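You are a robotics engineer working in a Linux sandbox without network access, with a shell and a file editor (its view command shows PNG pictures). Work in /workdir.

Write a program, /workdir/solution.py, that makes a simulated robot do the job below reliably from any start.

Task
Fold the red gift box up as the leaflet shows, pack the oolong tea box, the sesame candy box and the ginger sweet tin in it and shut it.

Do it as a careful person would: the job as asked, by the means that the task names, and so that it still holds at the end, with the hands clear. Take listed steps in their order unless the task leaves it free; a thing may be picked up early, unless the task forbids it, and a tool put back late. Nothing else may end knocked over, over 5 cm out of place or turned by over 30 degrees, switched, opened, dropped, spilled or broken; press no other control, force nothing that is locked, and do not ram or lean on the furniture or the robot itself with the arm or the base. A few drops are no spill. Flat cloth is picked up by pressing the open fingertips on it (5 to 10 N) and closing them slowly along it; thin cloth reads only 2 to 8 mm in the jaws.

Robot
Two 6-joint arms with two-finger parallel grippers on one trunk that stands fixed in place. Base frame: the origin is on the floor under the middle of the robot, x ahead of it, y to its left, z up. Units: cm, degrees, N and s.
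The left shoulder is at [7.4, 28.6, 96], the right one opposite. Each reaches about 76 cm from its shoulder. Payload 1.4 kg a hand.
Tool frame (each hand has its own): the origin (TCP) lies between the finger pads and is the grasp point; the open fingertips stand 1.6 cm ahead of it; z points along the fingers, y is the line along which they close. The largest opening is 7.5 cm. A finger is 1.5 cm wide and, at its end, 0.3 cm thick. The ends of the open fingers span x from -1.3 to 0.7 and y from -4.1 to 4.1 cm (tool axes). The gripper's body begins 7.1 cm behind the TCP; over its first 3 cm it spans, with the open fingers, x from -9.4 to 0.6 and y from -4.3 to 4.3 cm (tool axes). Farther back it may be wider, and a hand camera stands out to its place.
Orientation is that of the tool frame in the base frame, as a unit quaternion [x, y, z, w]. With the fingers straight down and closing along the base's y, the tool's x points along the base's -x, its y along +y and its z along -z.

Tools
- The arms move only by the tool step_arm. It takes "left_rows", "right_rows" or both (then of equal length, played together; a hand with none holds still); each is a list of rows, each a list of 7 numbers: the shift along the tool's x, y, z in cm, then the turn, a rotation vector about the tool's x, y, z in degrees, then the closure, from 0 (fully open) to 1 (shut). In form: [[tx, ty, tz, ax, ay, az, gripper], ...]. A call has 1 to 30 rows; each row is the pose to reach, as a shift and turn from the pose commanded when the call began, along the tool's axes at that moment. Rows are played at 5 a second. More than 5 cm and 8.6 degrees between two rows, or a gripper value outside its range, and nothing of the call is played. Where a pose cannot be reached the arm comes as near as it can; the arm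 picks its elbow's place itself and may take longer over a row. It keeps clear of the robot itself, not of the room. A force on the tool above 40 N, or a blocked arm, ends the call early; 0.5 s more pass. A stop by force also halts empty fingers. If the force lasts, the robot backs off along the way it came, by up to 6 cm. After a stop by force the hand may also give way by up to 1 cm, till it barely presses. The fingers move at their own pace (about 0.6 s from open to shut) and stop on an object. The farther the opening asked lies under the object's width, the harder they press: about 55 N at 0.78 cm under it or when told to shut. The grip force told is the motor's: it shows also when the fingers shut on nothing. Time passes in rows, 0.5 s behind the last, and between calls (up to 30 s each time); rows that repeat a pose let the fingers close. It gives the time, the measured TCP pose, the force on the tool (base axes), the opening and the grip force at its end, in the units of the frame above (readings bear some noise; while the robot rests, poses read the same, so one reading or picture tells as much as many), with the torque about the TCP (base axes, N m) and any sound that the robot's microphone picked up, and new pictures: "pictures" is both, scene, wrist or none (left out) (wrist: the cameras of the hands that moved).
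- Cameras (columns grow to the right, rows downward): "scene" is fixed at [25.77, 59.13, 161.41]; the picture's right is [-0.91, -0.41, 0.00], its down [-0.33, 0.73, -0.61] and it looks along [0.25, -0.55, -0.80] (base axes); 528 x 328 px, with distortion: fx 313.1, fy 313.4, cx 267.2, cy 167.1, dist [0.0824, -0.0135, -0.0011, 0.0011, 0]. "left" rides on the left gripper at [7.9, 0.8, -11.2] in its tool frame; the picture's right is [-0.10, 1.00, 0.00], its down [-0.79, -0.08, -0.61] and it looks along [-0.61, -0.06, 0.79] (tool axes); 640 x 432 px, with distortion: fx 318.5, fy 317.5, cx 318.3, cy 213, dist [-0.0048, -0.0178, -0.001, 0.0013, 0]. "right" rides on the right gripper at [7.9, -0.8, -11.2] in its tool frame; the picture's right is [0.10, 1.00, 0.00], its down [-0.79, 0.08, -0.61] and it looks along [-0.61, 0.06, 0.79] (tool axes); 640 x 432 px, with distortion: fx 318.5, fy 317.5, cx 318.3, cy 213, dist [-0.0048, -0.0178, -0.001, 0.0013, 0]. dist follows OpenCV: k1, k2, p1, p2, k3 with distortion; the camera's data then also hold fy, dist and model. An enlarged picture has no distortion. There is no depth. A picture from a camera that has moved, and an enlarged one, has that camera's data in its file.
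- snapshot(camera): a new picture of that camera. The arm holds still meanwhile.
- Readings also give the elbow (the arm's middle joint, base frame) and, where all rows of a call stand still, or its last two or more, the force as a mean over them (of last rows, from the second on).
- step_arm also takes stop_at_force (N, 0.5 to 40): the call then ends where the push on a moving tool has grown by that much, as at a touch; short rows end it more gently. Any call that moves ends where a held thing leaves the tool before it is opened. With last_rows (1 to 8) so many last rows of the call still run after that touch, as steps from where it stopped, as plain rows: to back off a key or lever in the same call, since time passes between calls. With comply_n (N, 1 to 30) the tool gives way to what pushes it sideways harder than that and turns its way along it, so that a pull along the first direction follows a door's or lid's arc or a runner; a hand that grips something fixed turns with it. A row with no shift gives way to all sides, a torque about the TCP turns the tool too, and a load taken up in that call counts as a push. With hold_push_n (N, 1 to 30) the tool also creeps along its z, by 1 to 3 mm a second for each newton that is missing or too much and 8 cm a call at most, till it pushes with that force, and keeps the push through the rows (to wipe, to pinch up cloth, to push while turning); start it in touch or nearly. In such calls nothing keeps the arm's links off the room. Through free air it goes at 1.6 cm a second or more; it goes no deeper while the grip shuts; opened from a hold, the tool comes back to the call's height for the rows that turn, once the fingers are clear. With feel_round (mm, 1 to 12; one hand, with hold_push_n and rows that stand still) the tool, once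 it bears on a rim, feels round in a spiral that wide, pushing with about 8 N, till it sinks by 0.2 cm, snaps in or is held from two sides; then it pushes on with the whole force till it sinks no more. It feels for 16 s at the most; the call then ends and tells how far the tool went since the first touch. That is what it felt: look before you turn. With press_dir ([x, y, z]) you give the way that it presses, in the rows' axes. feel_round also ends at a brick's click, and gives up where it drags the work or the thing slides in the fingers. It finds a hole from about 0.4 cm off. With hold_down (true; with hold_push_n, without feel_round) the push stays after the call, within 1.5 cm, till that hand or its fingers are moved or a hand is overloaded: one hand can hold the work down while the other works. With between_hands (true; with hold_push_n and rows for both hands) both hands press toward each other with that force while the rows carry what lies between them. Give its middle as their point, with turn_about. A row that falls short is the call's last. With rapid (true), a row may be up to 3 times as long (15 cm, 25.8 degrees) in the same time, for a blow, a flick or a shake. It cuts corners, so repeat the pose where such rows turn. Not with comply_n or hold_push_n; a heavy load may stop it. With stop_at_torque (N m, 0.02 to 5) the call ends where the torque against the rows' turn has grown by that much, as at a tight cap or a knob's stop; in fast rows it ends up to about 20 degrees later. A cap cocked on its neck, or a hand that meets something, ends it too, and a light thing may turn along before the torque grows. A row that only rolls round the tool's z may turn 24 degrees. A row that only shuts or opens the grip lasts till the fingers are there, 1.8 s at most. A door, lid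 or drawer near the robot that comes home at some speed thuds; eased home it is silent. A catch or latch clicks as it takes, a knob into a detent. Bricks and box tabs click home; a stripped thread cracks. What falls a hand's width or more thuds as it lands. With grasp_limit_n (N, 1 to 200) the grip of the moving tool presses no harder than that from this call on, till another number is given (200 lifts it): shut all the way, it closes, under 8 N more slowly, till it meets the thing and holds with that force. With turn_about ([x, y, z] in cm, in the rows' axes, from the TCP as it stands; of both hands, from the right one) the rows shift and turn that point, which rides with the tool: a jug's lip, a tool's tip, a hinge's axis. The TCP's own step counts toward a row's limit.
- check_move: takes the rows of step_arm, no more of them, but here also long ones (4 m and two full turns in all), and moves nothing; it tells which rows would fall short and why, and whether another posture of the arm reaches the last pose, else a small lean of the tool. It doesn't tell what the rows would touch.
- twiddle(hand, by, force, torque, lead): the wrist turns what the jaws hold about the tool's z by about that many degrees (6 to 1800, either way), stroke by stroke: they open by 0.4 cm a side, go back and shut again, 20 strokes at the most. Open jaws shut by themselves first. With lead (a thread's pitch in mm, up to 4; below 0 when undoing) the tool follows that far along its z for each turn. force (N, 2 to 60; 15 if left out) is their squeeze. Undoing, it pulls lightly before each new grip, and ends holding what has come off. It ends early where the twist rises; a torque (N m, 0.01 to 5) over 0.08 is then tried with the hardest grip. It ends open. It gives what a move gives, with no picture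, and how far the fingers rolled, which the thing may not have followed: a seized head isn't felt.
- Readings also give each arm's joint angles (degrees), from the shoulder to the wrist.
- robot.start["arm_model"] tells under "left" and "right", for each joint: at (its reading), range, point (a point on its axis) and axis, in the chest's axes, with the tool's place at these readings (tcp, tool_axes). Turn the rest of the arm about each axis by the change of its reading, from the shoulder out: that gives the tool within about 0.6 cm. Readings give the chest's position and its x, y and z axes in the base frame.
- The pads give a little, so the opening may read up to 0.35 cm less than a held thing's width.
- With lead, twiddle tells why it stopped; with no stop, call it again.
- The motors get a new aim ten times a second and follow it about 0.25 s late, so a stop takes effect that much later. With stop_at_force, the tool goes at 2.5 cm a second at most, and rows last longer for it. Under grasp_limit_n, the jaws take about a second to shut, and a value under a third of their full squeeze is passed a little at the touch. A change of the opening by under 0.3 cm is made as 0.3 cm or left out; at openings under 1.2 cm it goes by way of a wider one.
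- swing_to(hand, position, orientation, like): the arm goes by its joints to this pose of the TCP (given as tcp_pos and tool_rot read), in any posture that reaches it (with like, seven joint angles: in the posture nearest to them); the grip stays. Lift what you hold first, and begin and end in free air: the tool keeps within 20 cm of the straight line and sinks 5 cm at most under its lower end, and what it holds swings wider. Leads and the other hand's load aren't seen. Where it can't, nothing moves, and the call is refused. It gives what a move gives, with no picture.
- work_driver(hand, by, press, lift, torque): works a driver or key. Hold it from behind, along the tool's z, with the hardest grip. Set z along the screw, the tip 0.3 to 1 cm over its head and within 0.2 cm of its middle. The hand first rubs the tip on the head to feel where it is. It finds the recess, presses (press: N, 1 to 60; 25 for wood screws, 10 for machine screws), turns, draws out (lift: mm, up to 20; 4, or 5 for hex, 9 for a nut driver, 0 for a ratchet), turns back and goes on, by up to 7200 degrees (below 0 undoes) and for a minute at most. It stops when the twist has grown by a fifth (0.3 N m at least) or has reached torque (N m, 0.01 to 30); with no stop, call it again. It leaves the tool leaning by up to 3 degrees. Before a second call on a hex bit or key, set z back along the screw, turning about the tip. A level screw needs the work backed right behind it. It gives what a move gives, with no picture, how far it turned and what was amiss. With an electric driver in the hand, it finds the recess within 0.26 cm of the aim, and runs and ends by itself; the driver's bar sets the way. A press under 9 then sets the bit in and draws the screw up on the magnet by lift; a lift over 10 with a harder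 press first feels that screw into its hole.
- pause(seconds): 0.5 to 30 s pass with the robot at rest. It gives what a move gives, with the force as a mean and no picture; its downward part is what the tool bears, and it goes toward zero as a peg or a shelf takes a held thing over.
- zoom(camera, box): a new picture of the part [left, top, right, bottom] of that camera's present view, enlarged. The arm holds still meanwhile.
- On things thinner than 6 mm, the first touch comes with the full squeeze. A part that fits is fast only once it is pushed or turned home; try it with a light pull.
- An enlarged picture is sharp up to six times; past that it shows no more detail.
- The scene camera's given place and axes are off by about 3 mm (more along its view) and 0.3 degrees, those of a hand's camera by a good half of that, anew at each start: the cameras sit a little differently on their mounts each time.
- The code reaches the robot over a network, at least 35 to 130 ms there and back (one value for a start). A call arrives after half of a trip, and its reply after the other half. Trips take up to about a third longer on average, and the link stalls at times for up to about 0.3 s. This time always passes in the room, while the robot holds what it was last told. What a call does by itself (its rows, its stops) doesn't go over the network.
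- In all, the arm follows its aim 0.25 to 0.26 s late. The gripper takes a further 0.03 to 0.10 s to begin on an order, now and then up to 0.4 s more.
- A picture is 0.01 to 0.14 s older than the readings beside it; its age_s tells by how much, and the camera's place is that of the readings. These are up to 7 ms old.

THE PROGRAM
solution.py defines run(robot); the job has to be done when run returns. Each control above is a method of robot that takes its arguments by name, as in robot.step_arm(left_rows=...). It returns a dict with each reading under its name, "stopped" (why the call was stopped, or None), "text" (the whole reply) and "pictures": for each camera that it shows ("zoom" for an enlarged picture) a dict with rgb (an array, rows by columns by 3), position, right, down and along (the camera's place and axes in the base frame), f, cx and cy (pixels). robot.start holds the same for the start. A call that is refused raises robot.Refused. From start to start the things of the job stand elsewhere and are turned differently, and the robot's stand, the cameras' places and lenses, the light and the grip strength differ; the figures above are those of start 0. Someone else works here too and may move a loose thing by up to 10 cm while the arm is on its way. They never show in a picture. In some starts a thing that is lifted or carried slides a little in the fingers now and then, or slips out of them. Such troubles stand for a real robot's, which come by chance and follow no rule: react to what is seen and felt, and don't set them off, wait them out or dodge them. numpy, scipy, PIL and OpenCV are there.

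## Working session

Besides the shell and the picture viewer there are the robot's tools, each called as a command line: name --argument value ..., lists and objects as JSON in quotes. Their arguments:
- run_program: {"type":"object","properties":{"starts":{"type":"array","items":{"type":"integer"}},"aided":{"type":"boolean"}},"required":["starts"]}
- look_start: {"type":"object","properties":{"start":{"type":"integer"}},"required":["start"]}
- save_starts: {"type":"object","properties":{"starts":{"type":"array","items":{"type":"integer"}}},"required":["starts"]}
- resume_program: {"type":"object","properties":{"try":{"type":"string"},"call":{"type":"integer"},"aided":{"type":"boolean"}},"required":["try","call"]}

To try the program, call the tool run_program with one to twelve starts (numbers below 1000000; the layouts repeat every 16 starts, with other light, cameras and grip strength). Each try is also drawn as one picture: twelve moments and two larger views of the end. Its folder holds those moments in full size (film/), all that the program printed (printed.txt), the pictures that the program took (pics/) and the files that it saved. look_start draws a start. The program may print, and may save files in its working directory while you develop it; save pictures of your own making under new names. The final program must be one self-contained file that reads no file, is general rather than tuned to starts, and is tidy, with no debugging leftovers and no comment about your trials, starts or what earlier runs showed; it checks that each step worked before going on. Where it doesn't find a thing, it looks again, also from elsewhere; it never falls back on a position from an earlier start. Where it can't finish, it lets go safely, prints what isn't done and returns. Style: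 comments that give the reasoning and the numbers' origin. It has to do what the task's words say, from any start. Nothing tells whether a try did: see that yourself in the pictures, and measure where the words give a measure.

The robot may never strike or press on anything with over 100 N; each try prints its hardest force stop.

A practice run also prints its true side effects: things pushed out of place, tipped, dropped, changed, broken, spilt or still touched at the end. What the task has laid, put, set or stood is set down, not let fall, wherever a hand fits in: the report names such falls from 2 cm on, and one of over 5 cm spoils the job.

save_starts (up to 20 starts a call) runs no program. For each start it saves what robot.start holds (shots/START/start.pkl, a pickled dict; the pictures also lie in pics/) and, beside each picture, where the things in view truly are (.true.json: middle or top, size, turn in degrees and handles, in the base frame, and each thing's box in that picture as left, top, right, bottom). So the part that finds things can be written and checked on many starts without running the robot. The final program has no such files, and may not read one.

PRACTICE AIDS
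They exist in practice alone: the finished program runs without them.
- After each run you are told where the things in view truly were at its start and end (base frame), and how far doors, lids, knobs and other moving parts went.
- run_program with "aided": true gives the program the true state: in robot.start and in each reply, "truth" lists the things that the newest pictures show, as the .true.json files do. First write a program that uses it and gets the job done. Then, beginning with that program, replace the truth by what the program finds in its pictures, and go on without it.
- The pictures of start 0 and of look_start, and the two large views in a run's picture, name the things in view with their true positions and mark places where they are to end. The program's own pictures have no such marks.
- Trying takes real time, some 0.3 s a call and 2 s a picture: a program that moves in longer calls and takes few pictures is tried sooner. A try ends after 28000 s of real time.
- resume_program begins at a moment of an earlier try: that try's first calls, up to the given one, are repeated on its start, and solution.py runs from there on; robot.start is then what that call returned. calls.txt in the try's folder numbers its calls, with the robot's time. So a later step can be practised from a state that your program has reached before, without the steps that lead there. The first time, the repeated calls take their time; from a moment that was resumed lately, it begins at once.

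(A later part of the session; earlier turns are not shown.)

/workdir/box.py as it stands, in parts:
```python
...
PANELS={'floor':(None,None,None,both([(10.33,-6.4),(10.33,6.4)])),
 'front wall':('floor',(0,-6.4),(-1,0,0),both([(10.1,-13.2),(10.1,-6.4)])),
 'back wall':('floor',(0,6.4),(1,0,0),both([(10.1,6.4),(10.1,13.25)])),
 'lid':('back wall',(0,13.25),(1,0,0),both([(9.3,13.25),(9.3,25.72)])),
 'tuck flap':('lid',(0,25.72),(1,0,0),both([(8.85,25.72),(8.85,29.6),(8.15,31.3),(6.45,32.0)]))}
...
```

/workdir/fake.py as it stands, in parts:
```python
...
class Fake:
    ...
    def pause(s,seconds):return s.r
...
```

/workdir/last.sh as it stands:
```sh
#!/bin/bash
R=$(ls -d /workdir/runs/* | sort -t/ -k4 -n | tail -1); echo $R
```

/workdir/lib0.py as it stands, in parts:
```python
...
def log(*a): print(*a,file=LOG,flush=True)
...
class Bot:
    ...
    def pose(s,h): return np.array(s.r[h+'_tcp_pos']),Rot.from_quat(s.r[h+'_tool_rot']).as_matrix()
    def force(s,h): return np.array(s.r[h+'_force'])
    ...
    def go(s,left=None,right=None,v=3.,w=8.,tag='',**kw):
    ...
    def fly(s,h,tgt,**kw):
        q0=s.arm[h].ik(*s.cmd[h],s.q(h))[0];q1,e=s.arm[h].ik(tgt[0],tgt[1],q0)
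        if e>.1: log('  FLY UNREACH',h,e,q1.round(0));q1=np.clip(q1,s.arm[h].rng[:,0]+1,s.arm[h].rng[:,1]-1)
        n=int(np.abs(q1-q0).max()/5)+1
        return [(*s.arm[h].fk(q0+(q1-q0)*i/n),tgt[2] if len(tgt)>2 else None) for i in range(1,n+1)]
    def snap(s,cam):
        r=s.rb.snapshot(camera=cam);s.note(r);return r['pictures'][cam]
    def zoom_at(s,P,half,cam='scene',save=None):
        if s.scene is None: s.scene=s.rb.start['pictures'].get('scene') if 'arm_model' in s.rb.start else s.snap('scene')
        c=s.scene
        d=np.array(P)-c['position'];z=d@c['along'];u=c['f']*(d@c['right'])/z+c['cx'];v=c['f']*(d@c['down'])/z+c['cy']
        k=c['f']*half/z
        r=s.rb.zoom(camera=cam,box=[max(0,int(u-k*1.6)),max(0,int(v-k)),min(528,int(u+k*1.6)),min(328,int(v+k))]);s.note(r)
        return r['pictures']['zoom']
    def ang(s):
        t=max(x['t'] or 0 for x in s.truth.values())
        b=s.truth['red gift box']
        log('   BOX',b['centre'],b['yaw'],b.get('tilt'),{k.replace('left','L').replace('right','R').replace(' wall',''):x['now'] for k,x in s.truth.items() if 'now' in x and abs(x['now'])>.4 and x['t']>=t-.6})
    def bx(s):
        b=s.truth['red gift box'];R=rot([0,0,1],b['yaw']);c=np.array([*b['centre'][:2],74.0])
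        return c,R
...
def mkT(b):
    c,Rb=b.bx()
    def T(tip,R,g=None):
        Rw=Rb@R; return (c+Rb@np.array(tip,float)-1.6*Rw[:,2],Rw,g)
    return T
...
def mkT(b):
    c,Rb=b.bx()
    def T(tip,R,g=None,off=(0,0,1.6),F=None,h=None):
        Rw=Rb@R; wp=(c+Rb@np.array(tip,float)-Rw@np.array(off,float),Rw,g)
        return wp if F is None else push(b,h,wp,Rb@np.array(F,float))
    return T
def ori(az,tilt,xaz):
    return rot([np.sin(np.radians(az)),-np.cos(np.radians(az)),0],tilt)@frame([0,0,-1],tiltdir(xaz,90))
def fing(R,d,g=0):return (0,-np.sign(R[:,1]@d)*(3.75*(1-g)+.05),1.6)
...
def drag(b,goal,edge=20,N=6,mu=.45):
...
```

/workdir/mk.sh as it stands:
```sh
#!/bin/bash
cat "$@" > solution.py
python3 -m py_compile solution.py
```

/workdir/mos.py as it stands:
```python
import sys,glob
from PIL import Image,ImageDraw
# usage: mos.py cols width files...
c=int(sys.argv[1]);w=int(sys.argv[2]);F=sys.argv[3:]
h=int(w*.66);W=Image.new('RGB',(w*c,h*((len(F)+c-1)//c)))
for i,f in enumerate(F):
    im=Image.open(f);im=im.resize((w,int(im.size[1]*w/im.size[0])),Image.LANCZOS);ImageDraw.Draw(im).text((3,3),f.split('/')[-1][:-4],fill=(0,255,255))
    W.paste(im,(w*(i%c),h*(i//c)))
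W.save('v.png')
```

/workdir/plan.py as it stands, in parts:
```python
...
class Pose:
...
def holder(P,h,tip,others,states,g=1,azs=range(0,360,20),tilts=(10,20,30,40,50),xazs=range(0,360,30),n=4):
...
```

run_program --starts '[0]' --aided true

```text
start 0: the program ran to its end; ended at 171 s after 94 calls; force stops 0; side effects: gift box is still touched; picture: runs/024_start0/film.png
truly, at the start (base frame, cm): red gift box middle [48.0, 7.3, 74.1], turned -5.0 degrees; oolong tea box middle [54.4, -26.2, 75.5], turned 125.0 degrees; red gift box inside top [48.1, 7.7, 74.3], turned -5.0 degrees; sesame candy box middle [48.2, -30.6, 75.3], turned 125.0 degrees; ginger sweet tin middle [41.9, -35.1, 75.3], turned 125.0 degrees; red gift box left inner wall middle [27.0, 9.4, 74.1], turned to 0.0 degrees (shut 90.0, open 0.0); red gift box left wall top middle [30.6, 9.0, 74.1], turned to 0.0 degrees (shut 90.0, open 0.0); red gift box left outer wall middle [34.4, 8.7, 74.1], turned to 0.0 degrees (shut 90.0, open 0.0); red gift box left front ear middle [34.3, -1.1, 74.1], turned to -0.0 degrees (shut 90.0, open 0.0); red gift box left back ear middle [36.2, 18.2, 74.1], turned to 0.0 degrees (shut 90.0, open 0.0); red gift box front wall middle [47.1, -2.4, 74.1], turned to 0.0 degrees (shut 90.0, open 0.0); red gift box left lid wing middle [38.2, 27.9, 74.1], turned to 0.0 degrees (shut 90.0, open 0.0); red gift box back wall middle [49.0, 17.1, 74.1], turned to -0.0 degrees (shut 90.0, open 0.0); gift tray middle [48.2, -30.6, 74.7], turned 125.0 degrees; red gift box lid middle [49.9, 26.7, 74.1], turned to 0.0 degrees (shut 90.0, open 0.0); red gift box right front ear middle [59.9, -3.5, 74.1], turned to -0.0 degrees (shut 90.0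, open 0.0)
truly, at the end (base frame, cm): red gift box middle [40.4, 4.0, 74.1], turned 1.0 degrees; oolong tea box middle [54.4, -26.2, 75.5], turned 125.0 degrees; red gift box inside top [40.4, 4.4, 74.3], turned 1.0 degrees; sesame candy box middle [48.2, -30.6, 75.3], turned 125.0 degrees; ginger sweet tin middle [41.9, -35.1, 75.3], turned 125.0 degrees; red gift box back wall middle [40.3, 13.9, 74.1], turned to 0.0 degrees (shut 90.0, open 0.0); red gift box front wall middle [40.5, -5.7, 74.2], turned to -0.0 degrees (shut 90.0, open 0.0); red gift box left outer wall middle [26.6, 3.9, 74.2], turned to 0.0 degrees (shut 90.0, open 0.0); red gift box left back ear middle [27.4, 13.6, 74.2], turned to 0.0 degrees (shut 90.0, open 0.0); red gift box left front ear middle [27.6, -5.8, 74.2], turned to 0.0 degrees (shut 90.0, open 0.0); red gift box left wall top middle [22.9, 3.9, 74.2], turned to -0.0 degrees (shut 90.0, open 0.0); red gift box lid middle [40.2, 23.5, 74.1], turned to -0.0 degrees (shut 90.0, open 0.0); red gift box left lid wing middle [28.5, 23.5, 74.2], turned to 0.0 degrees (shut 90.0, open 0.0); red gift box right back ear middle [53.2, 13.8, 74.2], turned to 0.0 degrees (shut 90.0, open 0.0); red gift box left inner wall middle [19.2, 3.8, 74.1], turned to -0.0 degrees (shut 90.0, open 0.0); red gift box right outer wall middle [54.1, 4.2, 74.2], turned to 0.0 degrees (shut 90.0, open 0.0)
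truly, parts that move: red gift box left inner wall turns from 90 (shut) to 0 (open) degrees: 0 at the start, 0 to 0 on the way, -0 at the end; red gift box left wall top turns from 90 (shut) to 0 (open) degrees: 0 at the start, 0 to 0 on the way, -0 at the end; red gift box left outer wall turns from 90 (shut) to 0 (open) degrees: 0 at the start, 0 to 0 on the way, 0 at the end; red gift box left front ear turns from 90 (shut) to 0 (open) degrees: -0 at the start, -0 to -0 on the way, 0 at the end; red gift box left back ear turns from 90 (shut) to 0 (open) degrees: 0 at the start, 0 to 0 on the way, 0 at the end; red gift box front wall turns from 90 (shut) to 0 (open) degrees: 0 at the start, 0 to 13.1 on the way, -0 at the end; red gift box left lid wing turns from 90 (shut) to 0 (open) degrees: 0 at the start, 0 to 0 on the way, 0 at the end; red gift box back wall turns from 90 (shut) to 0 (open) degrees: -0 at the start, -0 to -0 on the way, 0 at the end
```

```bash
cd /workdir && R=$(./last.sh); cat $R/log.txt | cut -c1-180 | head -40
```

```text
drag [48.   7.3 -5. ]
  f 1 [-2. 17.] [-10. -11.]
  lag [array([-0.24, -0.28]), array([-0.23,  0.03])] [array([ 4.3, -0.5,  3. ]), array([4.3, 3.6, 4.4])]
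drag [42.2  5.1 -1. ]
  f 1 [ 0. 15.] [ -2. -11.]
  lag [array([ 0.02, -0.2 ]), array([-0.1 ,  0.02])] [array([ 4.7, -0.5,  3.1]), array([4. , 1.5, 4.2])]
drag [40.9  4.4  0. ]
  f 1 [ 0. 15.] [  0. -11.]
  lag [array([-0.07, -0.21]), array([-0.11,  0.15])] [array([ 5. , -0.4,  4.1]), array([ 1.3, -0.1,  7.3])]
drag [40.3  4.2  0. ]
in 4 8 0 z0 -0.07 y0 -12.02 [2.5, 2.5, 2.6, 2.6, 3.1, 4.4, 6.1, 8.0, 8.5, 9.9, 10.7, 13.1]
in -4 8 0 z0 0.8 y0 -8.34 [-0.0]
    ['the right forearm leant on something, up to 11 N']
in -12 8 0 z0 1.75 y0 -7.2 [-0.0]
    ['the right forearm leant on something, up to 11 N']
in 0 8 12 z0 0.31 y0 -9.95 [-0.0]
in 0 8 -12 z0 0.6 y0 -11.88 [0.0]
out 20 8 0 z0 0.03 y0 -12.35 [-0.0, -0.0]
out 32 8 0 z0 0.02 y0 -12.43 [-0.0]
  UNREACH  right 8 [36.47 -6.88 76.  ] e 0.1 [ 30.  35. 115.  27.  86. 118.]
  UNREACH  right 3 [37.09 -4.64 77.19] e 0.13 [ 31.  34. 114.  26.  83. 118.]
  UNREACH  right 0 [37.37 -3.89 77.93] e 0.13 [ 31.  34. 113.  26.  83. 118.]
  UNREACH  right 0 [37.36 -3.87 78.16] e 0.14 [ 31.  33. 113.  26.  83. 118.]
  UNREACH  right 0 [37.35 -3.84 78.4 ] e 0.15 [ 31.  33. 113.  27.  83. 118.]
  UNREACH  right 0 [37.34 -3.8  78.63] e 0.16 [ 32.  33. 112.  27.  83. 118.]
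  UNREACH  right 0 [37.33 -3.75 78.86] e 0.17 [ 32.  32. 112.  28.  83. 118.]
flat 0 8 0 z0 0.14 y0 -12.54 [0.8, 1.1, 1.4, 2.2, 3.9, 1.0]
flat 10 8 0 z0 0.25 y0 -12.64 [1.0, 1.0, 1.1, 1.2]
back 50 8 0 z0 0.67 y0 -12.03 [-0.0, -0.0, -0.0, -0.0]
   BOX [40.4, 4.0, 74.1] 1.0 0 {}
```

```bash
cd /workdir
cat > e8.py <<'EOF'
def run(robot):
    b=Bot(robot);drag(b,(40,8,0));T=mkT(b)
    RH=ori(280,40,180);X=-5;HP=[X,3,.4]
    A=lambda:b.truth['front wall']['now']
    b.go(left=b.fly('left',T([X,6,8],RH,1)),right=b.fly('right',T([X,-15,7],ori(90,0,180),0)))
    b.go(left=[T(HP,RH,1)]);b.go(left=[T(HP,RH,1,F=[0,-3,-22],h='left')],v=1)
    for t,N,D in((8,5,4),(14,5,4),(22,5,4),(30,5,4),(8,10,6),(14,10,6),(22,10,6),(30,10,6),(8,14,8),(14,14,8),(22,14,8)):
        RL=ori(90,t,180);off=fing(RL,[0,1,0],0)
        L=lambda y,z,F=None:T([X,y,z],RL,0,off,F,'right')
        def tip():
            p,R=b.pose('right');c,Rb=b.bx();return Rb.T@(p+R@off-c)
        b.go(right=b.fly('right',L(-15,4)))
        b.go(right=[L(-14.7,2),L(-14.2,.1),L(-14.2,.1,[0,0,-3])],v=1);z0=tip()[2]
        b.go(right=[L(-13,z0,[0,5,-3]),L(-12.7,z0,[0,N+2,-D])],v=.6,pictures='wrist');y0=tip()[1];out=[A()];z1=tip()[2]
        def arc(a):
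            c,s_=np.cos(np.radians(a)),np.sin(np.radians(a));t=min(2,a/8)
            return L(y0+6.8-6.8*c,z0+6.8*s_,[0,N*c+t*s_,-N*s_+t*c])
        for a in range(4,34,3):
            b.go(right=[arc(a)],v=.5,pictures='wrist');out.append(A())
            if tip()[1]>y0+1.8 or A()>11:break
        log(t,N,D,'z0',z0.round(2),z1.round(2),'y0',y0.round(2),out)
        b.go(right=[L(-16,4)],v=1.5,pictures='wrist')
        if A()>3:b.ang();break
    b.ang()
EOF
./mk.sh lib0.py e8.py
```

```text
(no output)
```

run_program --starts '[15]' --aided true

```text
start 15: the program ran to its end; ended at 181 s after 139 calls; force stops 0; side effects: gift box is still touched; picture: runs/025_start15/film.png
truly, at the start (base frame, cm): red gift box middle [48.7, 10.7, 74.1], turned 4.0 degrees; oolong tea box middle [50.7, -26.3, 75.5], turned 30.0 degrees; red gift box inside top [48.7, 11.1, 74.3], turned 4.0 degrees; sesame candy box middle [46.9, -19.7, 75.3], turned 30.0 degrees; ginger sweet tin middle [43.0, -12.9, 75.3], turned 30.0 degrees; red gift box left wall top middle [31.3, 9.5, 74.1], turned to 0.0 degrees (shut 90.0, open 0.0); red gift box left outer wall middle [35.0, 9.7, 74.1], turned to 0.0 degrees (shut 90.0, open 0.0); red gift box left inner wall middle [27.6, 9.2, 74.1], turned to 0.0 degrees (shut 90.0, open 0.0); red gift box left back ear middle [35.2, 19.4, 74.1], turned to 0.0 degrees (shut 90.0, open 0.0); red gift box left front ear middle [36.6, 0.1, 74.1], turned to -0.0 degrees (shut 90.0, open 0.0); red gift box left lid wing middle [35.6, 29.3, 74.1], turned to 0.0 degrees (shut 90.0, open 0.0); red gift box back wall middle [48.0, 20.5, 74.1], turned to -0.0 degrees (shut 90.0, open 0.0); red gift box front wall middle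 [49.4, 1.0, 74.1], turned to 0.0 degrees (shut 90.0, open 0.0); red gift box lid middle [47.3, 30.1, 74.1], turned to 0.0 degrees (shut 90.0, open 0.0); red gift box right outer wall middle [62.4, 11.7, 74.1], turned to 0.0 degrees (shut 90.0, open 0.0); red gift box right back ear middle [60.9, 21.3, 74.1], turned to 0.0 degrees (shut 90.0, open 0.0)
truly, at the end (base frame, cm): red gift box middle [40.7, 8.3, 74.1], turned 1.0 degrees; oolong tea box middle [50.7, -26.3, 75.5], turned 30.0 degrees; red gift box inside top [40.7, 8.7, 74.3], turned 1.0 degrees; sesame candy box middle [46.9, -19.7, 75.3], turned 30.0 degrees; ginger sweet tin middle [43.0, -12.9, 75.3], turned 30.0 degrees; red gift box back wall middle [40.5, 18.2, 74.2], turned to 0.0 degrees (shut 90.0, open 0.0); red gift box front wall middle [40.9, -1.4, 74.3], turned to 3.0 degrees (shut 90.0, open 0.0); red gift box left back ear middle [27.6, 17.8, 74.2], turned to 0.0 degrees (shut 90.0, open 0.0); red gift box left outer wall middle [27.0, 8.1, 74.2], turned to 0.0 degrees (shut 90.0, open 0.0); red gift box left front ear middle [28.0, -1.6, 74.3], turned to 0.0 degrees (shut 90.0, open 0.0); red gift box left wall top middle [23.2, 8.0, 74.2], turned to -0.0 degrees (shut 90.0, open 0.0); red gift box lid middle [40.3, 27.8, 74.2], turned to -0.0 degrees (shut 90.0, open 0.0); red gift box left lid wing middle [28.6, 27.6, 74.2], turned to 0.0 degrees (shut 90.0, open 0.0); red gift box left inner wall middle [19.5, 7.9, 74.1], turned to -0.0 degrees (shut 90.0, open 0.0); red gift box right back ear middle [53.4, 18.3, 74.2], turned to 0.0 degrees (shut 90.0, open 0.0); red gift box right outer wall middle [54.4, 8.6, 74.2], turned to 0.0 degrees (shut 90.0, open 0.0)
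truly, parts that move: red gift box left wall top turns from 90 (shut) to 0 (open) degrees: 0 at the start, 0 to 0 on the way, -0 at the end; red gift box left outer wall turns from 90 (shut) to 0 (open) degrees: 0 at the start, 0 to 0 on the way, 0 at the end; red gift box left inner wall turns from 90 (shut) to 0 (open) degrees: 0 at the start, 0 to 0 on the way, -0 at the end; red gift box left back ear turns from 90 (shut) to 0 (open) degrees: 0 at the start, 0 to 0 on the way, 0 at the end; red gift box left front ear turns from 90 (shut) to 0 (open) degrees: -0 at the start, -0 to -0 on the way, 0 at the end; red gift box left lid wing turns from 90 (shut) to 0 (open) degrees: 0 at the start, 0 to 0 on the way, 0 at the end; red gift box back wall turns from 90 (shut) to 0 (open) degrees: -0 at the start, -0 to -0 on the way, 0 at the end; red gift box front wall turns from 90 (shut) to 0 (open) degrees: 0 at the start, 0 to 12.2 on the way, 3 at the end
```

```bash
cd /workdir && R=$(./last.sh); cat $R/log.txt | grep -v '^  [fl]' | cut -c1-180 | head -40
```

```text
drag [48.7 10.7  4. ]
drag [42.5  8.8  2. ]
drag [41.2  8.5  2. ]
drag [40.7  8.3  1. ]
8 5 4 z0 0.05 0.11 y0 -12.62 [0.0, 0.9, 2.8, 3.8, 6.3, 9.1, 11.1]
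14 5 4 z0 -0.03 0.05 y0 -12.63 [0.1, 0.1, 2.1, 3.8, 6.4, 8.0, 9.5, 10.6, -0.0]
22 5 4 z0 -0.12 -0.06 y0 -12.69 [0.1, 0.5, 1.3, 3.3, 5.6, 0.3]
30 5 4 z0 -0.18 -0.16 y0 -12.66 [0.0, 0.4, 0.6, 0.6]
8 10 6 z0 0.03 0.08 y0 -12.49 [0.6, 0.6, 1.0, 2.3, 5.1, 6.9, 8.9, 11.1]
14 10 6 z0 -0.04 0.02 y0 -12.5 [0.2, 1.0, 1.1, 2.5, 5.5, 6.6, 9.3, 11.1]
22 10 6 z0 -0.08 -0.02 y0 -12.52 [0.2, 0.3, 2.4, 3.6, 6.2, 8.5, 10.0, 10.9, 12.2]
30 10 6 z0 -0.21 -0.1 y0 -12.52 [0.8, 1.5, 1.9, 4.0, 5.8, 7.5, 9.0, 9.9, 11.9]
8 14 8 z0 0.06 0.09 y0 -12.34 [0.8, 2.2, 2.3, 3.9, 5.6, 6.2, 7.2, 10.0, 9.9, 12.1]
14 14 8 z0 0.0 0.02 y0 -12.3 [1.6, 3.6, 3.6, 3.7, 6.2, 7.0, 8.5, 9.0, 11.8]
22 14 8 z0 -0.13 -0.02 y0 -12.31 [2.5, 3.3, 3.3, 4.7, 8.3, 9.4, 11.6]
   BOX [40.7, 8.3, 74.1] 1.0 0 {'front': 3.0}
```

```bash
cd /workdir && cat > e9.py <<'EOF'
def run(robot):
    b=Bot(robot);drag(b,(40,8,0));T=mkT(b)
    RH=ori(280,40,180);X=-3;HP=[X,3.5,.4]
    A=lambda:b.truth['front wall']['now']
    b.go(left=b.fly('left',T([X,6,8],RH,1)),right=b.fly('right',T([X,-15,7],ori(90,0,180),0)))
    b.go(left=[T(HP,RH,1)]);b.go(left=[T(HP,RH,1,F=[0,-3,-22],h='left')],v=1)
    t,N,D=12,11,6
    RL=ori(90,t,180);off=fing(RL,[0,1,0],0)
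    L=lambda y,z,F=None,g=0:T([X,y,z],RL,g,fing(RL,[0,1,0],g),F,'right')
    def tip():
        p,R=b.pose('right');c,Rb=b.bx();return Rb.T@(p+R@fing(RL,[0,1,0],b.g['right'])-c)
    b.go(right=[L(-14.7,2),L(-14.2,.1),L(-14.2,.1,[0,0,-3])],v=1);z0=tip()[2]
    b.go(right=[L(-13,z0,[0,5,-3]),L(-12.7,z0,[0,N+2,-D])],v=.6,pictures='wrist');y0=tip()[1]
    def arc(a):
        c,s_=np.cos(np.radians(a)),np.sin(np.radians(a));t=min(4,a/4);n=N*min(1,(70-a)/40)
        return L(y0+6.8-6.8*c,z0+6.8*s_,[0,n*c+t*s_,-n*s_+t*c])
    for a in range(5,56,5):
        b.go(right=[arc(a)],v=.5,pictures='wrist');log(a,A(),tip(),b.force('right'))
        if tip()[2]>3.8 or A()<.5<tip()[2]-1:break
    b.go(right=[L(-15,tip()[2]),L(-16,3)],v=1,pictures='wrist');b.ang()
    if A()<5:return
    b.go(left=[T(HP,RH,1,F=[0,0,-12],h='left')],v=1)
    t=25;RL=ori(90,t,180)
    b.go(right=[L(-17,.5,g=1),L(-15,.5,g=1),L(-12.5,.5,g=1),L(-10.5,2,g=1)],v=1)
    for y,z in((-9,2.5),(-7.5,3),(-6.4,3.5),(-5.5,4),(-4.5,4),(-3.5,4),(-2.5,4),(-1.5,3.5)):
        b.go(right=[L(y-2,z,g=1),L(y,z,g=1)],v=1,pictures='wrist');a1=A();tp=tip();F=b.force('right')
        b.go(right=[L(y-5,z-.5,g=1)],v=1.5,pictures='wrist');a2=A()
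        robot.pause(seconds=20);b.snap('right');log('held',a1,'free',a2,'later',A(),tp,F)
        if A()>92:break
    b.zoom_at(T([0,-5,6],RH)[0],16);b.ang()
EOF
./mk.sh lib0.py e9.py
```

```text
(no output)
```

run_program --starts '[15]' --aided true

```text
start 15: the program ran to its end; ended at 45 s after 31 calls; force stops 0; side effects: gift box is still touched; picture: runs/026_start15/film.png
truly, at the start (base frame, cm): red gift box middle [48.7, 10.7, 74.1], turned 4.0 degrees; oolong tea box middle [50.7, -26.3, 75.5], turned 30.0 degrees; red gift box inside top [48.7, 11.1, 74.3], turned 4.0 degrees; sesame candy box middle [46.9, -19.7, 75.3], turned 30.0 degrees; ginger sweet tin middle [43.0, -12.9, 75.3], turned 30.0 degrees; red gift box left wall top middle [31.3, 9.5, 74.1], turned to 0.0 degrees (shut 90.0, open 0.0); red gift box left outer wall middle [35.0, 9.7, 74.1], turned to 0.0 degrees (shut 90.0, open 0.0); red gift box left inner wall middle [27.6, 9.2, 74.1], turned to 0.0 degrees (shut 90.0, open 0.0); red gift box left back ear middle [35.2, 19.4, 74.1], turned to 0.0 degrees (shut 90.0, open 0.0); red gift box left front ear middle [36.6, 0.1, 74.1], turned to -0.0 degrees (shut 90.0, open 0.0); red gift box left lid wing middle [35.6, 29.3, 74.1], turned to 0.0 degrees (shut 90.0, open 0.0); red gift box back wall middle [48.0, 20.5, 74.1], turned to -0.0 degrees (shut 90.0, open 0.0); red gift box front wall middle [49.4, 1.0, 74.1], turned to 0.0 degrees (shut 90.0, open 0.0); red gift box lid middle [47.3, 30.1, 74.1], turned to 0.0 degrees (shut 90.0, open 0.0); red gift box right outer wall middle [62.4, 11.7, 74.1], turned to 0.0 degrees (shut 90.0, open 0.0); red gift box right back ear middle [60.9,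 21.3, 74.1], turned to 0.0 degrees (shut 90.0, open 0.0)
truly, at the end (base frame, cm): red gift box middle [40.6, 8.2, 74.1], turned 2.0 degrees; oolong tea box middle [50.7, -26.3, 75.5], turned 30.0 degrees; red gift box inside top [40.5, 8.6, 74.3], turned 2.0 degrees; sesame candy box middle [46.9, -19.7, 75.3], turned 30.0 degrees; ginger sweet tin middle [43.0, -12.9, 75.3], turned 30.0 degrees; red gift box back wall middle [40.2, 18.0, 74.1], turned to 0.0 degrees (shut 90.0, open 0.0); red gift box front wall middle [40.9, -1.6, 74.3], turned to 2.4 degrees (shut 90.0, open 0.0); red gift box left back ear middle [27.3, 17.4, 74.2], turned to 0.0 degrees (shut 90.0, open 0.0); red gift box left front ear middle [28.0, -1.9, 74.3], turned to 0.0 degrees (shut 90.0, open 0.0); red gift box left outer wall middle [26.8, 7.7, 74.1], turned to 0.0 degrees (shut 90.0, open 0.0); red gift box lid middle [39.9, 27.6, 74.1], turned to -0.0 degrees (shut 90.0, open 0.0); red gift box left wall top middle [23.1, 7.6, 74.2], turned to 0.0 degrees (shut 90.0, open 0.0); red gift box right back ear middle [53.1, 18.3, 74.2], turned to 0.0 degrees (shut 90.0, open 0.0); red gift box left lid wing middle [28.1, 27.3, 74.2], turned to 0.1 degrees (shut 90.0, open 0.0); red gift box right front ear middle [53.8, -1.0, 74.3], turned to 0.0 degrees (shut 90.0, open 0.0); red gift box right outer wall middle [54.3, 8.7, 74.2], turned to 0.0 degrees (shut 90.0, open 0.0)
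truly, parts that move: red gift box left wall top turns from 90 (shut) to 0 (open) degrees: 0 at the start, 0 to 0 on the way, 0 at the end; red gift box left outer wall turns from 90 (shut) to 0 (open) degrees: 0 at the start, 0 to 0 on the way, 0 at the end; red gift box left inner wall turns from 90 (shut) to 0 (open) degrees: 0 at the start, 0 to 0 on the way, 0 at the end; red gift box left back ear turns from 90 (shut) to 0 (open) degrees: 0 at the start, 0 to 0 on the way, 0 at the end; red gift box left front ear turns from 90 (shut) to 0 (open) degrees: -0 at the start, -0 to -0 on the way, 0 at the end; red gift box left lid wing turns from 90 (shut) to 0 (open) degrees: 0 at the start, 0 to 0.1 on the way, 0.1 at the end; red gift box back wall turns from 90 (shut) to 0 (open) degrees: -0 at the start, -0 to -0 on the way, 0 at the end; red gift box front wall turns from 90 (shut) to 0 (open) degrees: 0 at the start, 0 to 17.8 on the way, 2.4 at the end
```

```bash
cd /workdir && R=$(./last.sh); cat $R/log.txt | grep -v '^  [fl]\|^drag' | cut -c1-180 | head -40
```

```text
5 0.8 [ -2.96 -12.42   0.27] [  0.3 -11.3  -1.4]
10 3.8 [ -2.94 -12.4    0.65] [  1.1 -11.4  -1.4]
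15 8.7 [ -2.93 -12.32   1.22] [ 2.5 -8.9 -2.1]
20 12.1 [ -2.97 -12.26   1.61] [ -2.7 -15.3  -0.7]
25 13.5 [ -2.96 -12.24   1.82] [  0.1 -12.7  -3.4]
30 17.8 [ -2.95 -12.1    2.31] [ 4.9 -9.2 -2.1]
35 2.4 [-2.46 -7.02  3.63] [ 1.6  1.9 -2.5]
40 2.4 [-2.49 -5.79  4.55] [ 0.4 -0.8 -0.8]
   BOX [40.6, 8.2, 74.1] 2.0 0 {'front': 2.4}
```

```bash
cd /workdir && python3 - <<'EOF'
s=open('e9.py').read()
a=s.index("    t,N,D=12,11,6");e=s.index("    if A()<5:return")
s=s[:a]+'''    L=lambda y,z,F=None,g=0:T([X,y,z],RL,g,fing(RL,[0,1,0],g),F,'right')
    def tip():
        p,R=b.pose('right');c,Rb=b.bx();return Rb.T@(p+R@fing(RL,[0,1,0],b.g['right'])-c)
    for t,N,D in((9,12,6),(28,9,4),(28,9,4)):
        RL=ori(90,t,180)
        b.go(right=[L(-15,2),L(-14.2,.1),L(-14.2,.1,[0,0,-3])],v=1);z0=tip()[2]
        b.go(right=[L(-13,z0,[0,5,-3]),L(-12.7,z0,[0,N+2,-D])],v=.6,pictures='wrist');y0=tip()[1];log('t',t,A(),tip())
        def arc(a):
            c,s_=np.cos(np.radians(a)),np.sin(np.radians(a));t=min(5,a/3);n=N*min(1,(70-a)/40)
            return L(y0+6.8-6.8*c,z0+6.8*s_,[0,n*c+t*s_,-n*s_+t*c])
        for a in range(7,57,7):
            b.go(right=[arc(a)],v=.6,pictures='wrist');log(a,A(),tip(),b.force('right'))
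            if tip()[2]>3.8 or tip()[1]>y0+3:break
        b.go(right=[L(-15,tip()[2]),L(-16,3)],v=1,pictures='wrist');b.ang()
        if A()>10:break
'''+s[e:]
open('e9.py','w').write(s)
EOF
./mk.sh lib0.py e9.py
```

```text
(no output)
```

run_program --starts '[15]' --aided true

```text
start 15: the program ran to its end; ended at 253 s after 73 calls; force stops 0; side effects: gift box is still touched; picture: runs/027_start15/film.png
truly, at the start (base frame, cm): red gift box middle [48.7, 10.7, 74.1], turned 4.0 degrees; oolong tea box middle [50.7, -26.3, 75.5], turned 30.0 degrees; red gift box inside top [48.7, 11.1, 74.3], turned 4.0 degrees; sesame candy box middle [46.9, -19.7, 75.3], turned 30.0 degrees; ginger sweet tin middle [43.0, -12.9, 75.3], turned 30.0 degrees; red gift box left wall top middle [31.3, 9.5, 74.1], turned to 0.0 degrees (shut 90.0, open 0.0); red gift box left outer wall middle [35.0, 9.7, 74.1], turned to 0.0 degrees (shut 90.0, open 0.0); red gift box left inner wall middle [27.6, 9.2, 74.1], turned to 0.0 degrees (shut 90.0, open 0.0); red gift box left back ear middle [35.2, 19.4, 74.1], turned to 0.0 degrees (shut 90.0, open 0.0); red gift box left front ear middle [36.6, 0.1, 74.1], turned to -0.0 degrees (shut 90.0, open 0.0); red gift box left lid wing middle [35.6, 29.3, 74.1], turned to 0.0 degrees (shut 90.0, open 0.0); red gift box back wall middle [48.0, 20.5, 74.1], turned to -0.0 degrees (shut 90.0, open 0.0); red gift box front wall middle [49.4, 1.0, 74.1], turned to 0.0 degrees (shut 90.0, open 0.0); red gift box lid middle [47.3, 30.1, 74.1], turned to 0.0 degrees (shut 90.0, open 0.0); red gift box right outer wall middle [62.4, 11.7, 74.1], turned to 0.0 degrees (shut 90.0, open 0.0); red gift box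 right back ear middle [60.9, 21.3, 74.1], turned to 0.0 degrees (shut 90.0, open 0.0)
truly, at the end (base frame, cm): red gift box middle [40.5, 8.2, 74.1], turned 2.0 degrees; oolong tea box middle [50.7, -26.3, 75.5], turned 30.0 degrees; red gift box inside top [40.5, 8.6, 74.3], turned 2.0 degrees; sesame candy box middle [46.9, -19.7, 75.3], turned 30.0 degrees; ginger sweet tin middle [43.0, -12.9, 75.3], turned 30.0 degrees; red gift box front wall middle [40.9, -1.4, 75.2], turned to 18.9 degrees (shut 90.0, open 0.0); red gift box back wall middle [40.2, 18.0, 74.1], turned to 0.0 degrees (shut 90.0, open 0.0); red gift box left front ear middle [28.0, -1.7, 75.2], turned to 0.0 degrees (shut 90.0, open 0.0); red gift box left back ear middle [27.3, 17.4, 74.2], turned to 0.0 degrees (shut 90.0, open 0.0); red gift box left outer wall middle [26.8, 7.7, 74.2], turned to 0.0 degrees (shut 90.0, open 0.0); red gift box lid middle [39.8, 27.7, 74.1], turned to -0.0 degrees (shut 90.0, open 0.0); red gift box left wall top middle [23.0, 7.6, 74.2], turned to -0.0 degrees (shut 90.0, open 0.0); red gift box right front ear middle [53.7, -0.8, 75.2], turned to 0.0 degrees (shut 90.0, open 0.0); red gift box right back ear middle [53.0, 18.3, 74.2], turned to 0.0 degrees (shut 90.0, open 0.0); red gift box left lid wing middle [28.1, 27.3, 74.2], turned to 0.1 degrees (shut 90.0, open 0.0); red gift box right outer wall middle [54.3, 8.7, 74.2], turned to 0.0 degrees (shut 90.0, open 0.0)
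truly, parts that move: red gift box left wall top turns from 90 (shut) to 0 (open) degrees: 0 at the start, 0 to 0 on the way, -0 at the end; red gift box left outer wall turns from 90 (shut) to 0 (open) degrees: 0 at the start, 0 to 0 on the way, 0 at the end; red gift box left inner wall turns from 90 (shut) to 0 (open) degrees: 0 at the start, 0 to 0 on the way, 0 at the end; red gift box left back ear turns from 90 (shut) to 0 (open) degrees: 0 at the start, 0 to 0 on the way, 0 at the end; red gift box left front ear turns from 90 (shut) to 0 (open) degrees: -0 at the start, -0 to -0 on the way, 0 at the end; red gift box left lid wing turns from 90 (shut) to 0 (open) degrees: 0 at the start, 0 to 0.1 on the way, 0.1 at the end; red gift box back wall turns from 90 (shut) to 0 (open) degrees: -0 at the start, -0.1 to -0 on the way, 0 at the end; red gift box front wall turns from 90 (shut) to 0 (open) degrees: 0 at the start, 0 to 46.8 on the way, 18.9 at the end
```

```bash
cd /workdir && R=$(./last.sh); cat $R/log.txt | grep -v '^  [fl]\|^drag' | cut -c1-180 | head -50
```

```text
t 9 0.1 [ -3.   -12.31   0.13]
7 3.1 [ -2.96 -12.41   0.56] [ -0.9 -13.2  -0.9]
14 10.3 [ -2.95 -12.28   1.46] [  2.7 -12.6  -1.4]
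21 16.3 [ -2.98 -12.15   2.11] [ -1.3 -14.8  -0.4]
28 17.6 [ -2.98 -12.1    2.32] [  1.8 -13.   -0.5]
35 24.5 [ -3.   -11.9    3.03] [ -4.  -14.7  -0.6]
42 5.8 [-2.58 -5.35  5.08] [-4.  -2.2 -0.7]
   BOX [40.5, 8.3, 74.1] 2.0 0 {'front': 5.8}
t 28 5.7 [ -2.96 -12.24  -0.06]
7 11.7 [ -2.93 -12.13   0.74] [ 3.8 -7.9 -0.5]
14 20.9 [ -2.95 -11.8    1.77] [ -1.9 -11.4  -1.5]
21 25.6 [ -2.9  -11.57   2.31] [  1.1 -10.   -0.6]
28 30.0 [ -2.95 -11.36   2.73] [ 0.5 -8.7  0.3]
35 39.6 [ -2.97 -10.68   3.43] [-0.2 -6.7  0.2]
42 46.8 [ -2.95 -10.13   4.04] [ 1.6 -3.7 -0.8]
   BOX [40.5, 8.3, 74.1] 2.0 0 {'front': 20.1}
held 27.3 free 20.9 later 20.9 [ -3.07 -11.99   1.9 ] [-3.2 -9.   2.7]
held 20.4 free 19.1 later 18.9 [-3.08 -7.54  3.04] [-4.  -2.7  1.3]
held 18.9 free 18.9 later 18.9 [-3.19 -6.58  3.67] [-1.8 -1.   0.1]
held 18.9 free 18.9 later 18.9 [-3.11 -5.48  4.2 ] [ 0.2  0.5 -0.2]
held 18.9 free 18.9 later 18.9 [-2.91 -4.43  4.21] [-3.7 -2.3  0.4]
held 18.9 free 18.9 later 18.9 [-2.89 -3.57  4.06] [-4.1 -2.4  0.8]
held 18.9 free 18.9 later 18.9 [-3.   -2.53  4.08] [-1.1 -1.5 -0.7]
held 18.9 free 18.9 later 18.9 [-2.94 -1.5   3.7 ] [-4.4 -2.4  0.5]
   BOX [40.5, 8.2, 74.1] 2.0 0 {'front': 18.9}
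```

```bash
cd /workdir
python3 - <<'EOF'
s=open('e9.py').read()
a=s.index("        b.go(right=[L(-15,tip()[2]),L(-16,3)]")
s=s[:a]+'''        if tip()[2]>3.7 and tip()[1]<y0+3.5:break
        b.go(right=[L(-15,tip()[2]),L(-16,3)],v=1,pictures='wrist');b.ang()
    b.go(right=[L(-10,3.5,[0,4,1]),L(-8.5,4,[0,5,1])],v=1,pictures='wrist');log(A(),tip())
    b.go(right=[L(-13,2)],v=1,pictures='wrist');log(A(),tip())
    HP=[X,5.5,.4];RH=ori(275,50,180)
    b.go(left=[T([X,3.5,.4],ori(280,40,180),1),T([X,5,2],RH,1),T(HP,RH,1),T(HP,RH,1,F=[0,-2,-16],h='left')],v=1.5)
    for a in(70,85,100,110,120,130,140,150):
        def W(a,F=0,r=5):
            c,s_=np.cos(np.radians(a)),np.sin(np.radians(a))
            return L(-6.4-r*c-.45*s_+.5,.15+r*s_-.45*c,[0,F*s_,F*c],1)
        a0=A()
        b.go(right=[W(a0-12,0,4.5)]+[W(x,6) for x in np.arange(a0+10,a,8)]+[W(a,6)],v=1,pictures='wrist');a1=A();tp=tip();F=b.force('right')
        b.go(right=[W(x) for x in np.arange(a-10,a-60,-10) if x>30],v=1.5,pictures='wrist');a2=A()
        robot.pause(seconds=20);b.snap('right');log(a,'held',a1,'free',a2,'later',A(),tp,F)
        if A()>98:break
    b.zoom_at(T([0,-5,6],RH)[0],16);b.ang()
'''
s=s.replace(";log(a,A(),tip(),b.force('right'))","")
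open('e9.py','w').write(s)
EOF
./mk.sh lib0.py e9.py
```

```text
(no output)
```

run_program --starts '[15]' --aided true

```text
start 15: the program ran to its end; ended at 269 s after 72 calls; force stops 0; side effects: gift box is still touched; gift box front is still touched; picture: runs/028_start15/film.png
truly, at the start (base frame, cm): red gift box middle [48.7, 10.7, 74.1], turned 4.0 degrees; oolong tea box middle [50.7, -26.3, 75.5], turned 30.0 degrees; red gift box inside top [48.7, 11.1, 74.3], turned 4.0 degrees; sesame candy box middle [46.9, -19.7, 75.3], turned 30.0 degrees; ginger sweet tin middle [43.0, -12.9, 75.3], turned 30.0 degrees; red gift box left wall top middle [31.3, 9.5, 74.1], turned to 0.0 degrees (shut 90.0, open 0.0); red gift box left outer wall middle [35.0, 9.7, 74.1], turned to 0.0 degrees (shut 90.0, open 0.0); red gift box left inner wall middle [27.6, 9.2, 74.1], turned to 0.0 degrees (shut 90.0, open 0.0); red gift box left back ear middle [35.2, 19.4, 74.1], turned to 0.0 degrees (shut 90.0, open 0.0); red gift box left front ear middle [36.6, 0.1, 74.1], turned to -0.0 degrees (shut 90.0, open 0.0); red gift box left lid wing middle [35.6, 29.3, 74.1], turned to 0.0 degrees (shut 90.0, open 0.0); red gift box back wall middle [48.0, 20.5, 74.1], turned to -0.0 degrees (shut 90.0, open 0.0); red gift box front wall middle [49.4, 1.0, 74.1], turned to 0.0 degrees (shut 90.0, open 0.0); red gift box lid middle [47.3, 30.1, 74.1], turned to 0.0 degrees (shut 90.0, open 0.0); red gift box right outer wall middle [62.4, 11.7, 74.1], turned to 0.0 degrees (shut 90.0, open 0.0); red gift box right back ear middle [60.9, 21.3, 74.1], turned to 0.0 degrees (shut 90.0, open 0.0)
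truly, at the end (base frame, cm): red gift box middle [40.7, 8.7, 74.1], turned 1.0 degrees; oolong tea box middle [50.7, -26.3, 75.5], turned 30.0 degrees; red gift box inside top [40.7, 9.1, 74.3], turned 1.0 degrees; sesame candy box middle [46.9, -19.7, 75.3], turned 30.0 degrees; ginger sweet tin middle [43.0, -12.9, 75.3], turned 30.0 degrees; red gift box back wall middle [40.6, 18.5, 74.1], turned to 0.0 degrees (shut 90.0, open 0.0); red gift box front wall middle [40.8, 0.9, 77.2], turned to 66.1 degrees (shut 90.0, open 0.0); red gift box left back ear middle [27.7, 18.2, 74.2], turned to 0.1 degrees (shut 90.0, open 0.0); red gift box left front ear middle [27.9, 0.8, 77.1], turned to 0.0 degrees (shut 90.0, open 0.0); red gift box left outer wall middle [27.0, 8.6, 74.2], turned to 0.0 degrees (shut 90.0, open 0.0); red gift box lid middle [40.5, 28.1, 74.1], turned to -0.0 degrees (shut 90.0, open 0.0); red gift box left wall top middle [23.2, 8.5, 74.2], turned to -0.0 degrees (shut 90.0, open 0.0); red gift box left lid wing middle [28.8, 28.1, 74.2], turned to 0.0 degrees (shut 90.0, open 0.0); red gift box right front ear middle [53.7, 1.1, 77.1], turned to 0.0 degrees (shut 90.0, open 0.0); red gift box right back ear middle [53.5, 18.5, 74.2], turned to 0.0 degrees (shut 90.0, open 0.0); red gift box right outer wall middle [54.5, 8.8, 74.2], turned to 0.0 degrees (shut 90.0, open 0.0)
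truly, parts that move: red gift box left wall top turns from 90 (shut) to 0 (open) degrees: 0 at the start, 0 to 0 on the way, -0 at the end; red gift box left outer wall turns from 90 (shut) to 0 (open) degrees: 0 at the start, 0 to 0.1 on the way, 0 at the end; red gift box left inner wall turns from 90 (shut) to 0 (open) degrees: 0 at the start, 0 to 0 on the way, -0 at the end; red gift box left back ear turns from 90 (shut) to 0 (open) degrees: 0 at the start, 0 to 0.1 on the way, 0.1 at the end; red gift box left front ear turns from 90 (shut) to 0 (open) degrees: -0 at the start, -0 to -0 on the way, 0 at the end; red gift box left lid wing turns from 90 (shut) to 0 (open) degrees: 0 at the start, 0 to 0 on the way, 0 at the end; red gift box back wall turns from 90 (shut) to 0 (open) degrees: -0 at the start, -0 to 0.9 on the way, 0 at the end; red gift box front wall turns from 90 (shut) to 0 (open) degrees: 0 at the start, 0 to 73.2 on the way, 66.1 at the end
```

```bash
cd /workdir && R=$(./last.sh); cat $R/log.txt | grep -v '^  [fl]\|^drag' | cut -c1-180 | head -50
```

```text
t 9 0.1 [ -3.1  -12.43   0.14]
   BOX [40.7, 8.6, 74.1] 1.0 0 {'front': 3.7}
t 28 3.8 [ -3.19 -12.38  -0.07]
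58.4 [-3.1  -8.75  4.33]
26.9 [ -3.17 -13.14   1.98]
70 held 59.7 free 55.7 later 55.2 [-3.39 -8.59  5.01] [-2.1 -9.9  0.8]
85 held 64.1 free 55.1 later 54.6 [-3.51 -8.17  5.02] [ -4.8 -12.    1.4]
100 held 66.1 free 57.6 later 57.0 [-3.5  -8.06  5.13] [ -2.7 -12.8   6.5]
110 held 68.2 free 60.0 later 59.1 [-3.51 -7.79  5.23] [ -3.1 -14.5   8.9]
120 held 70.7 free 61.5 later 60.5 [-3.54 -7.49  5.3 ] [ -4.3 -15.9  13. ]
130 held 70.7 free 63.4 later 62.4 [-3.6  -7.53  5.29] [ -3.4 -16.5  15.3]
140 held 72.5 free 64.9 later 64.3 [-3.63 -7.34  5.29] [ -3.4 -18.1  19.3]
150 held 73.2 free 66.7 later 66.1 [-3.65 -7.21  5.32] [  0.4 -17.2  22.5]
   BOX [40.7, 8.7, 74.1] 1.0 0 {'front': 66.1}
```

```bash
cd /workdir && R=$(./last.sh); python3 mos.py 2 640 $(ls $R/pics/*zoom.png | tail -1) $(ls $R/pics/*right.png | tail -1)
```

```text
(no output)
```

View /workdir/v.png

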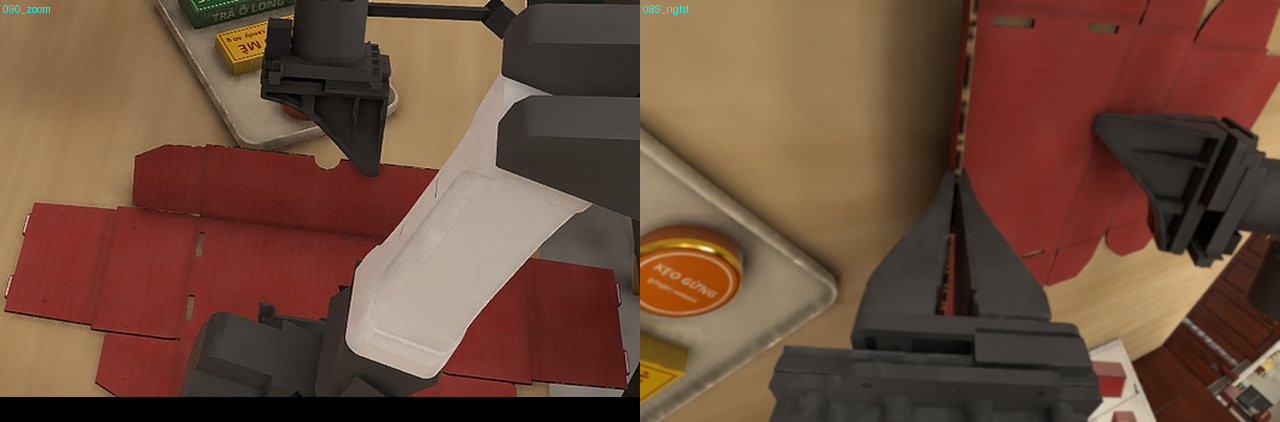

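```bash
cd /workdir && sed -i "s/b.go(right=\[L(-13,2)\],v=1,pictures='wrist');log(A(),tip())/b.go(right=[L(-13,2),L(-21,2),L(-17,2,g=1),L(-17,1,g=1)],v=1,pictures='wrist');log(A(),tip())/" e9.py && ./mk.sh lib0.py e9.py
```

```text
(no output)
```

run_program --starts '[0]' --aided true

```text
start 0: the program ran to its end; ended at 296 s after 78 calls; force stops 0; side effects: gift box is still touched; gift box front is still touched; picture: runs/029_start0/film.png
truly, at the start (base frame, cm): red gift box middle [48.0, 7.3, 74.1], turned -5.0 degrees; oolong tea box middle [54.4, -26.2, 75.5], turned 125.0 degrees; red gift box inside top [48.1, 7.7, 74.3], turned -5.0 degrees; sesame candy box middle [48.2, -30.6, 75.3], turned 125.0 degrees; ginger sweet tin middle [41.9, -35.1, 75.3], turned 125.0 degrees; red gift box left inner wall middle [27.0, 9.4, 74.1], turned to 0.0 degrees (shut 90.0, open 0.0); red gift box left wall top middle [30.6, 9.0, 74.1], turned to 0.0 degrees (shut 90.0, open 0.0); red gift box left outer wall middle [34.4, 8.7, 74.1], turned to 0.0 degrees (shut 90.0, open 0.0); red gift box left front ear middle [34.3, -1.1, 74.1], turned to -0.0 degrees (shut 90.0, open 0.0); red gift box left back ear middle [36.2, 18.2, 74.1], turned to 0.0 degrees (shut 90.0, open 0.0); red gift box front wall middle [47.1, -2.4, 74.1], turned to 0.0 degrees (shut 90.0, open 0.0); red gift box left lid wing middle [38.2, 27.9, 74.1], turned to 0.0 degrees (shut 90.0, open 0.0); red gift box back wall middle [49.0, 17.1, 74.1], turned to -0.0 degrees (shut 90.0, open 0.0); gift tray middle [48.2, -30.6, 74.7], turned 125.0 degrees; red gift box lid middle [49.9, 26.7, 74.1], turned to 0.0 degrees (shut 90.0, open 0.0); red gift box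 right front ear middle [59.9, -3.5, 74.1], turned to -0.0 degrees (shut 90.0, open 0.0)
truly, at the end (base frame, cm): red gift box middle [40.4, 8.5, 74.2], turned 0.0 degrees; oolong tea box middle [54.4, -26.2, 75.5], turned 125.0 degrees; red gift box inside top [40.4, 8.9, 74.3], turned 0.0 degrees; sesame candy box middle [48.2, -30.6, 75.3], turned 125.0 degrees; ginger sweet tin middle [41.9, -35.1, 75.3], turned 125.0 degrees; red gift box front wall middle [40.4, 1.9, 77.5], turned to 87.0 degrees (shut 90.0, open 0.0); red gift box back wall middle [40.5, 18.3, 74.2], turned to 0.0 degrees (shut 90.0, open 0.0); red gift box left front ear middle [27.5, 1.9, 77.4], turned to -1.1 degrees (shut 90.0, open 0.0); red gift box left back ear middle [27.6, 18.2, 74.2], turned to 0.0 degrees (shut 90.0, open 0.0); red gift box left outer wall middle [26.7, 8.6, 74.2], turned to 0.0 degrees (shut 90.0, open 0.0); red gift box lid middle [40.5, 27.9, 74.2], turned to -0.0 degrees (shut 90.0, open 0.0); red gift box left lid wing middle [28.8, 28.1, 74.2], turned to 0.0 degrees (shut 90.0, open 0.0); red gift box left wall top middle [22.9, 8.6, 74.2], turned to -0.0 degrees (shut 90.0, open 0.0); red gift box right front ear middle [53.2, 1.7, 77.4], turned to -1.1 degrees (shut 90.0, open 0.0); red gift box right back ear middle [53.3, 18.0, 74.2], turned to 0.0 degrees (shut 90.0, open 0.0); red gift box right outer wall middle [54.2, 8.4, 74.2], turned to 0.0 degrees (shut 90.0, open 0.0)
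truly, parts that move: red gift box left inner wall turns from 90 (shut) to 0 (open) degrees: 0 at the start, 0 to 0 on the way, 0 at the end; red gift box left wall top turns from 90 (shut) to 0 (open) degrees: 0 at the start, 0 to 0 on the way, -0 at the end; red gift box left outer wall turns from 90 (shut) to 0 (open) degrees: 0 at the start, 0 to 0.7 on the way, 0 at the end; red gift box left front ear turns from 90 (shut) to 0 (open) degrees: -0 at the start, -3.4 to -0 on the way, -1.1 at the end; red gift box left back ear turns from 90 (shut) to 0 (open) degrees: 0 at the start, 0 to 0 on the way, 0 at the end; red gift box front wall turns from 90 (shut) to 0 (open) degrees: 0 at the start, 0 to 136.4 on the way, 87 at the end; red gift box left lid wing turns from 90 (shut) to 0 (open) degrees: 0 at the start, 0 to 0 on the way, 0 at the end; red gift box back wall turns from 90 (shut) to 0 (open) degrees: -0 at the start, -0 to 2.7 on the way, 0 at the end
```

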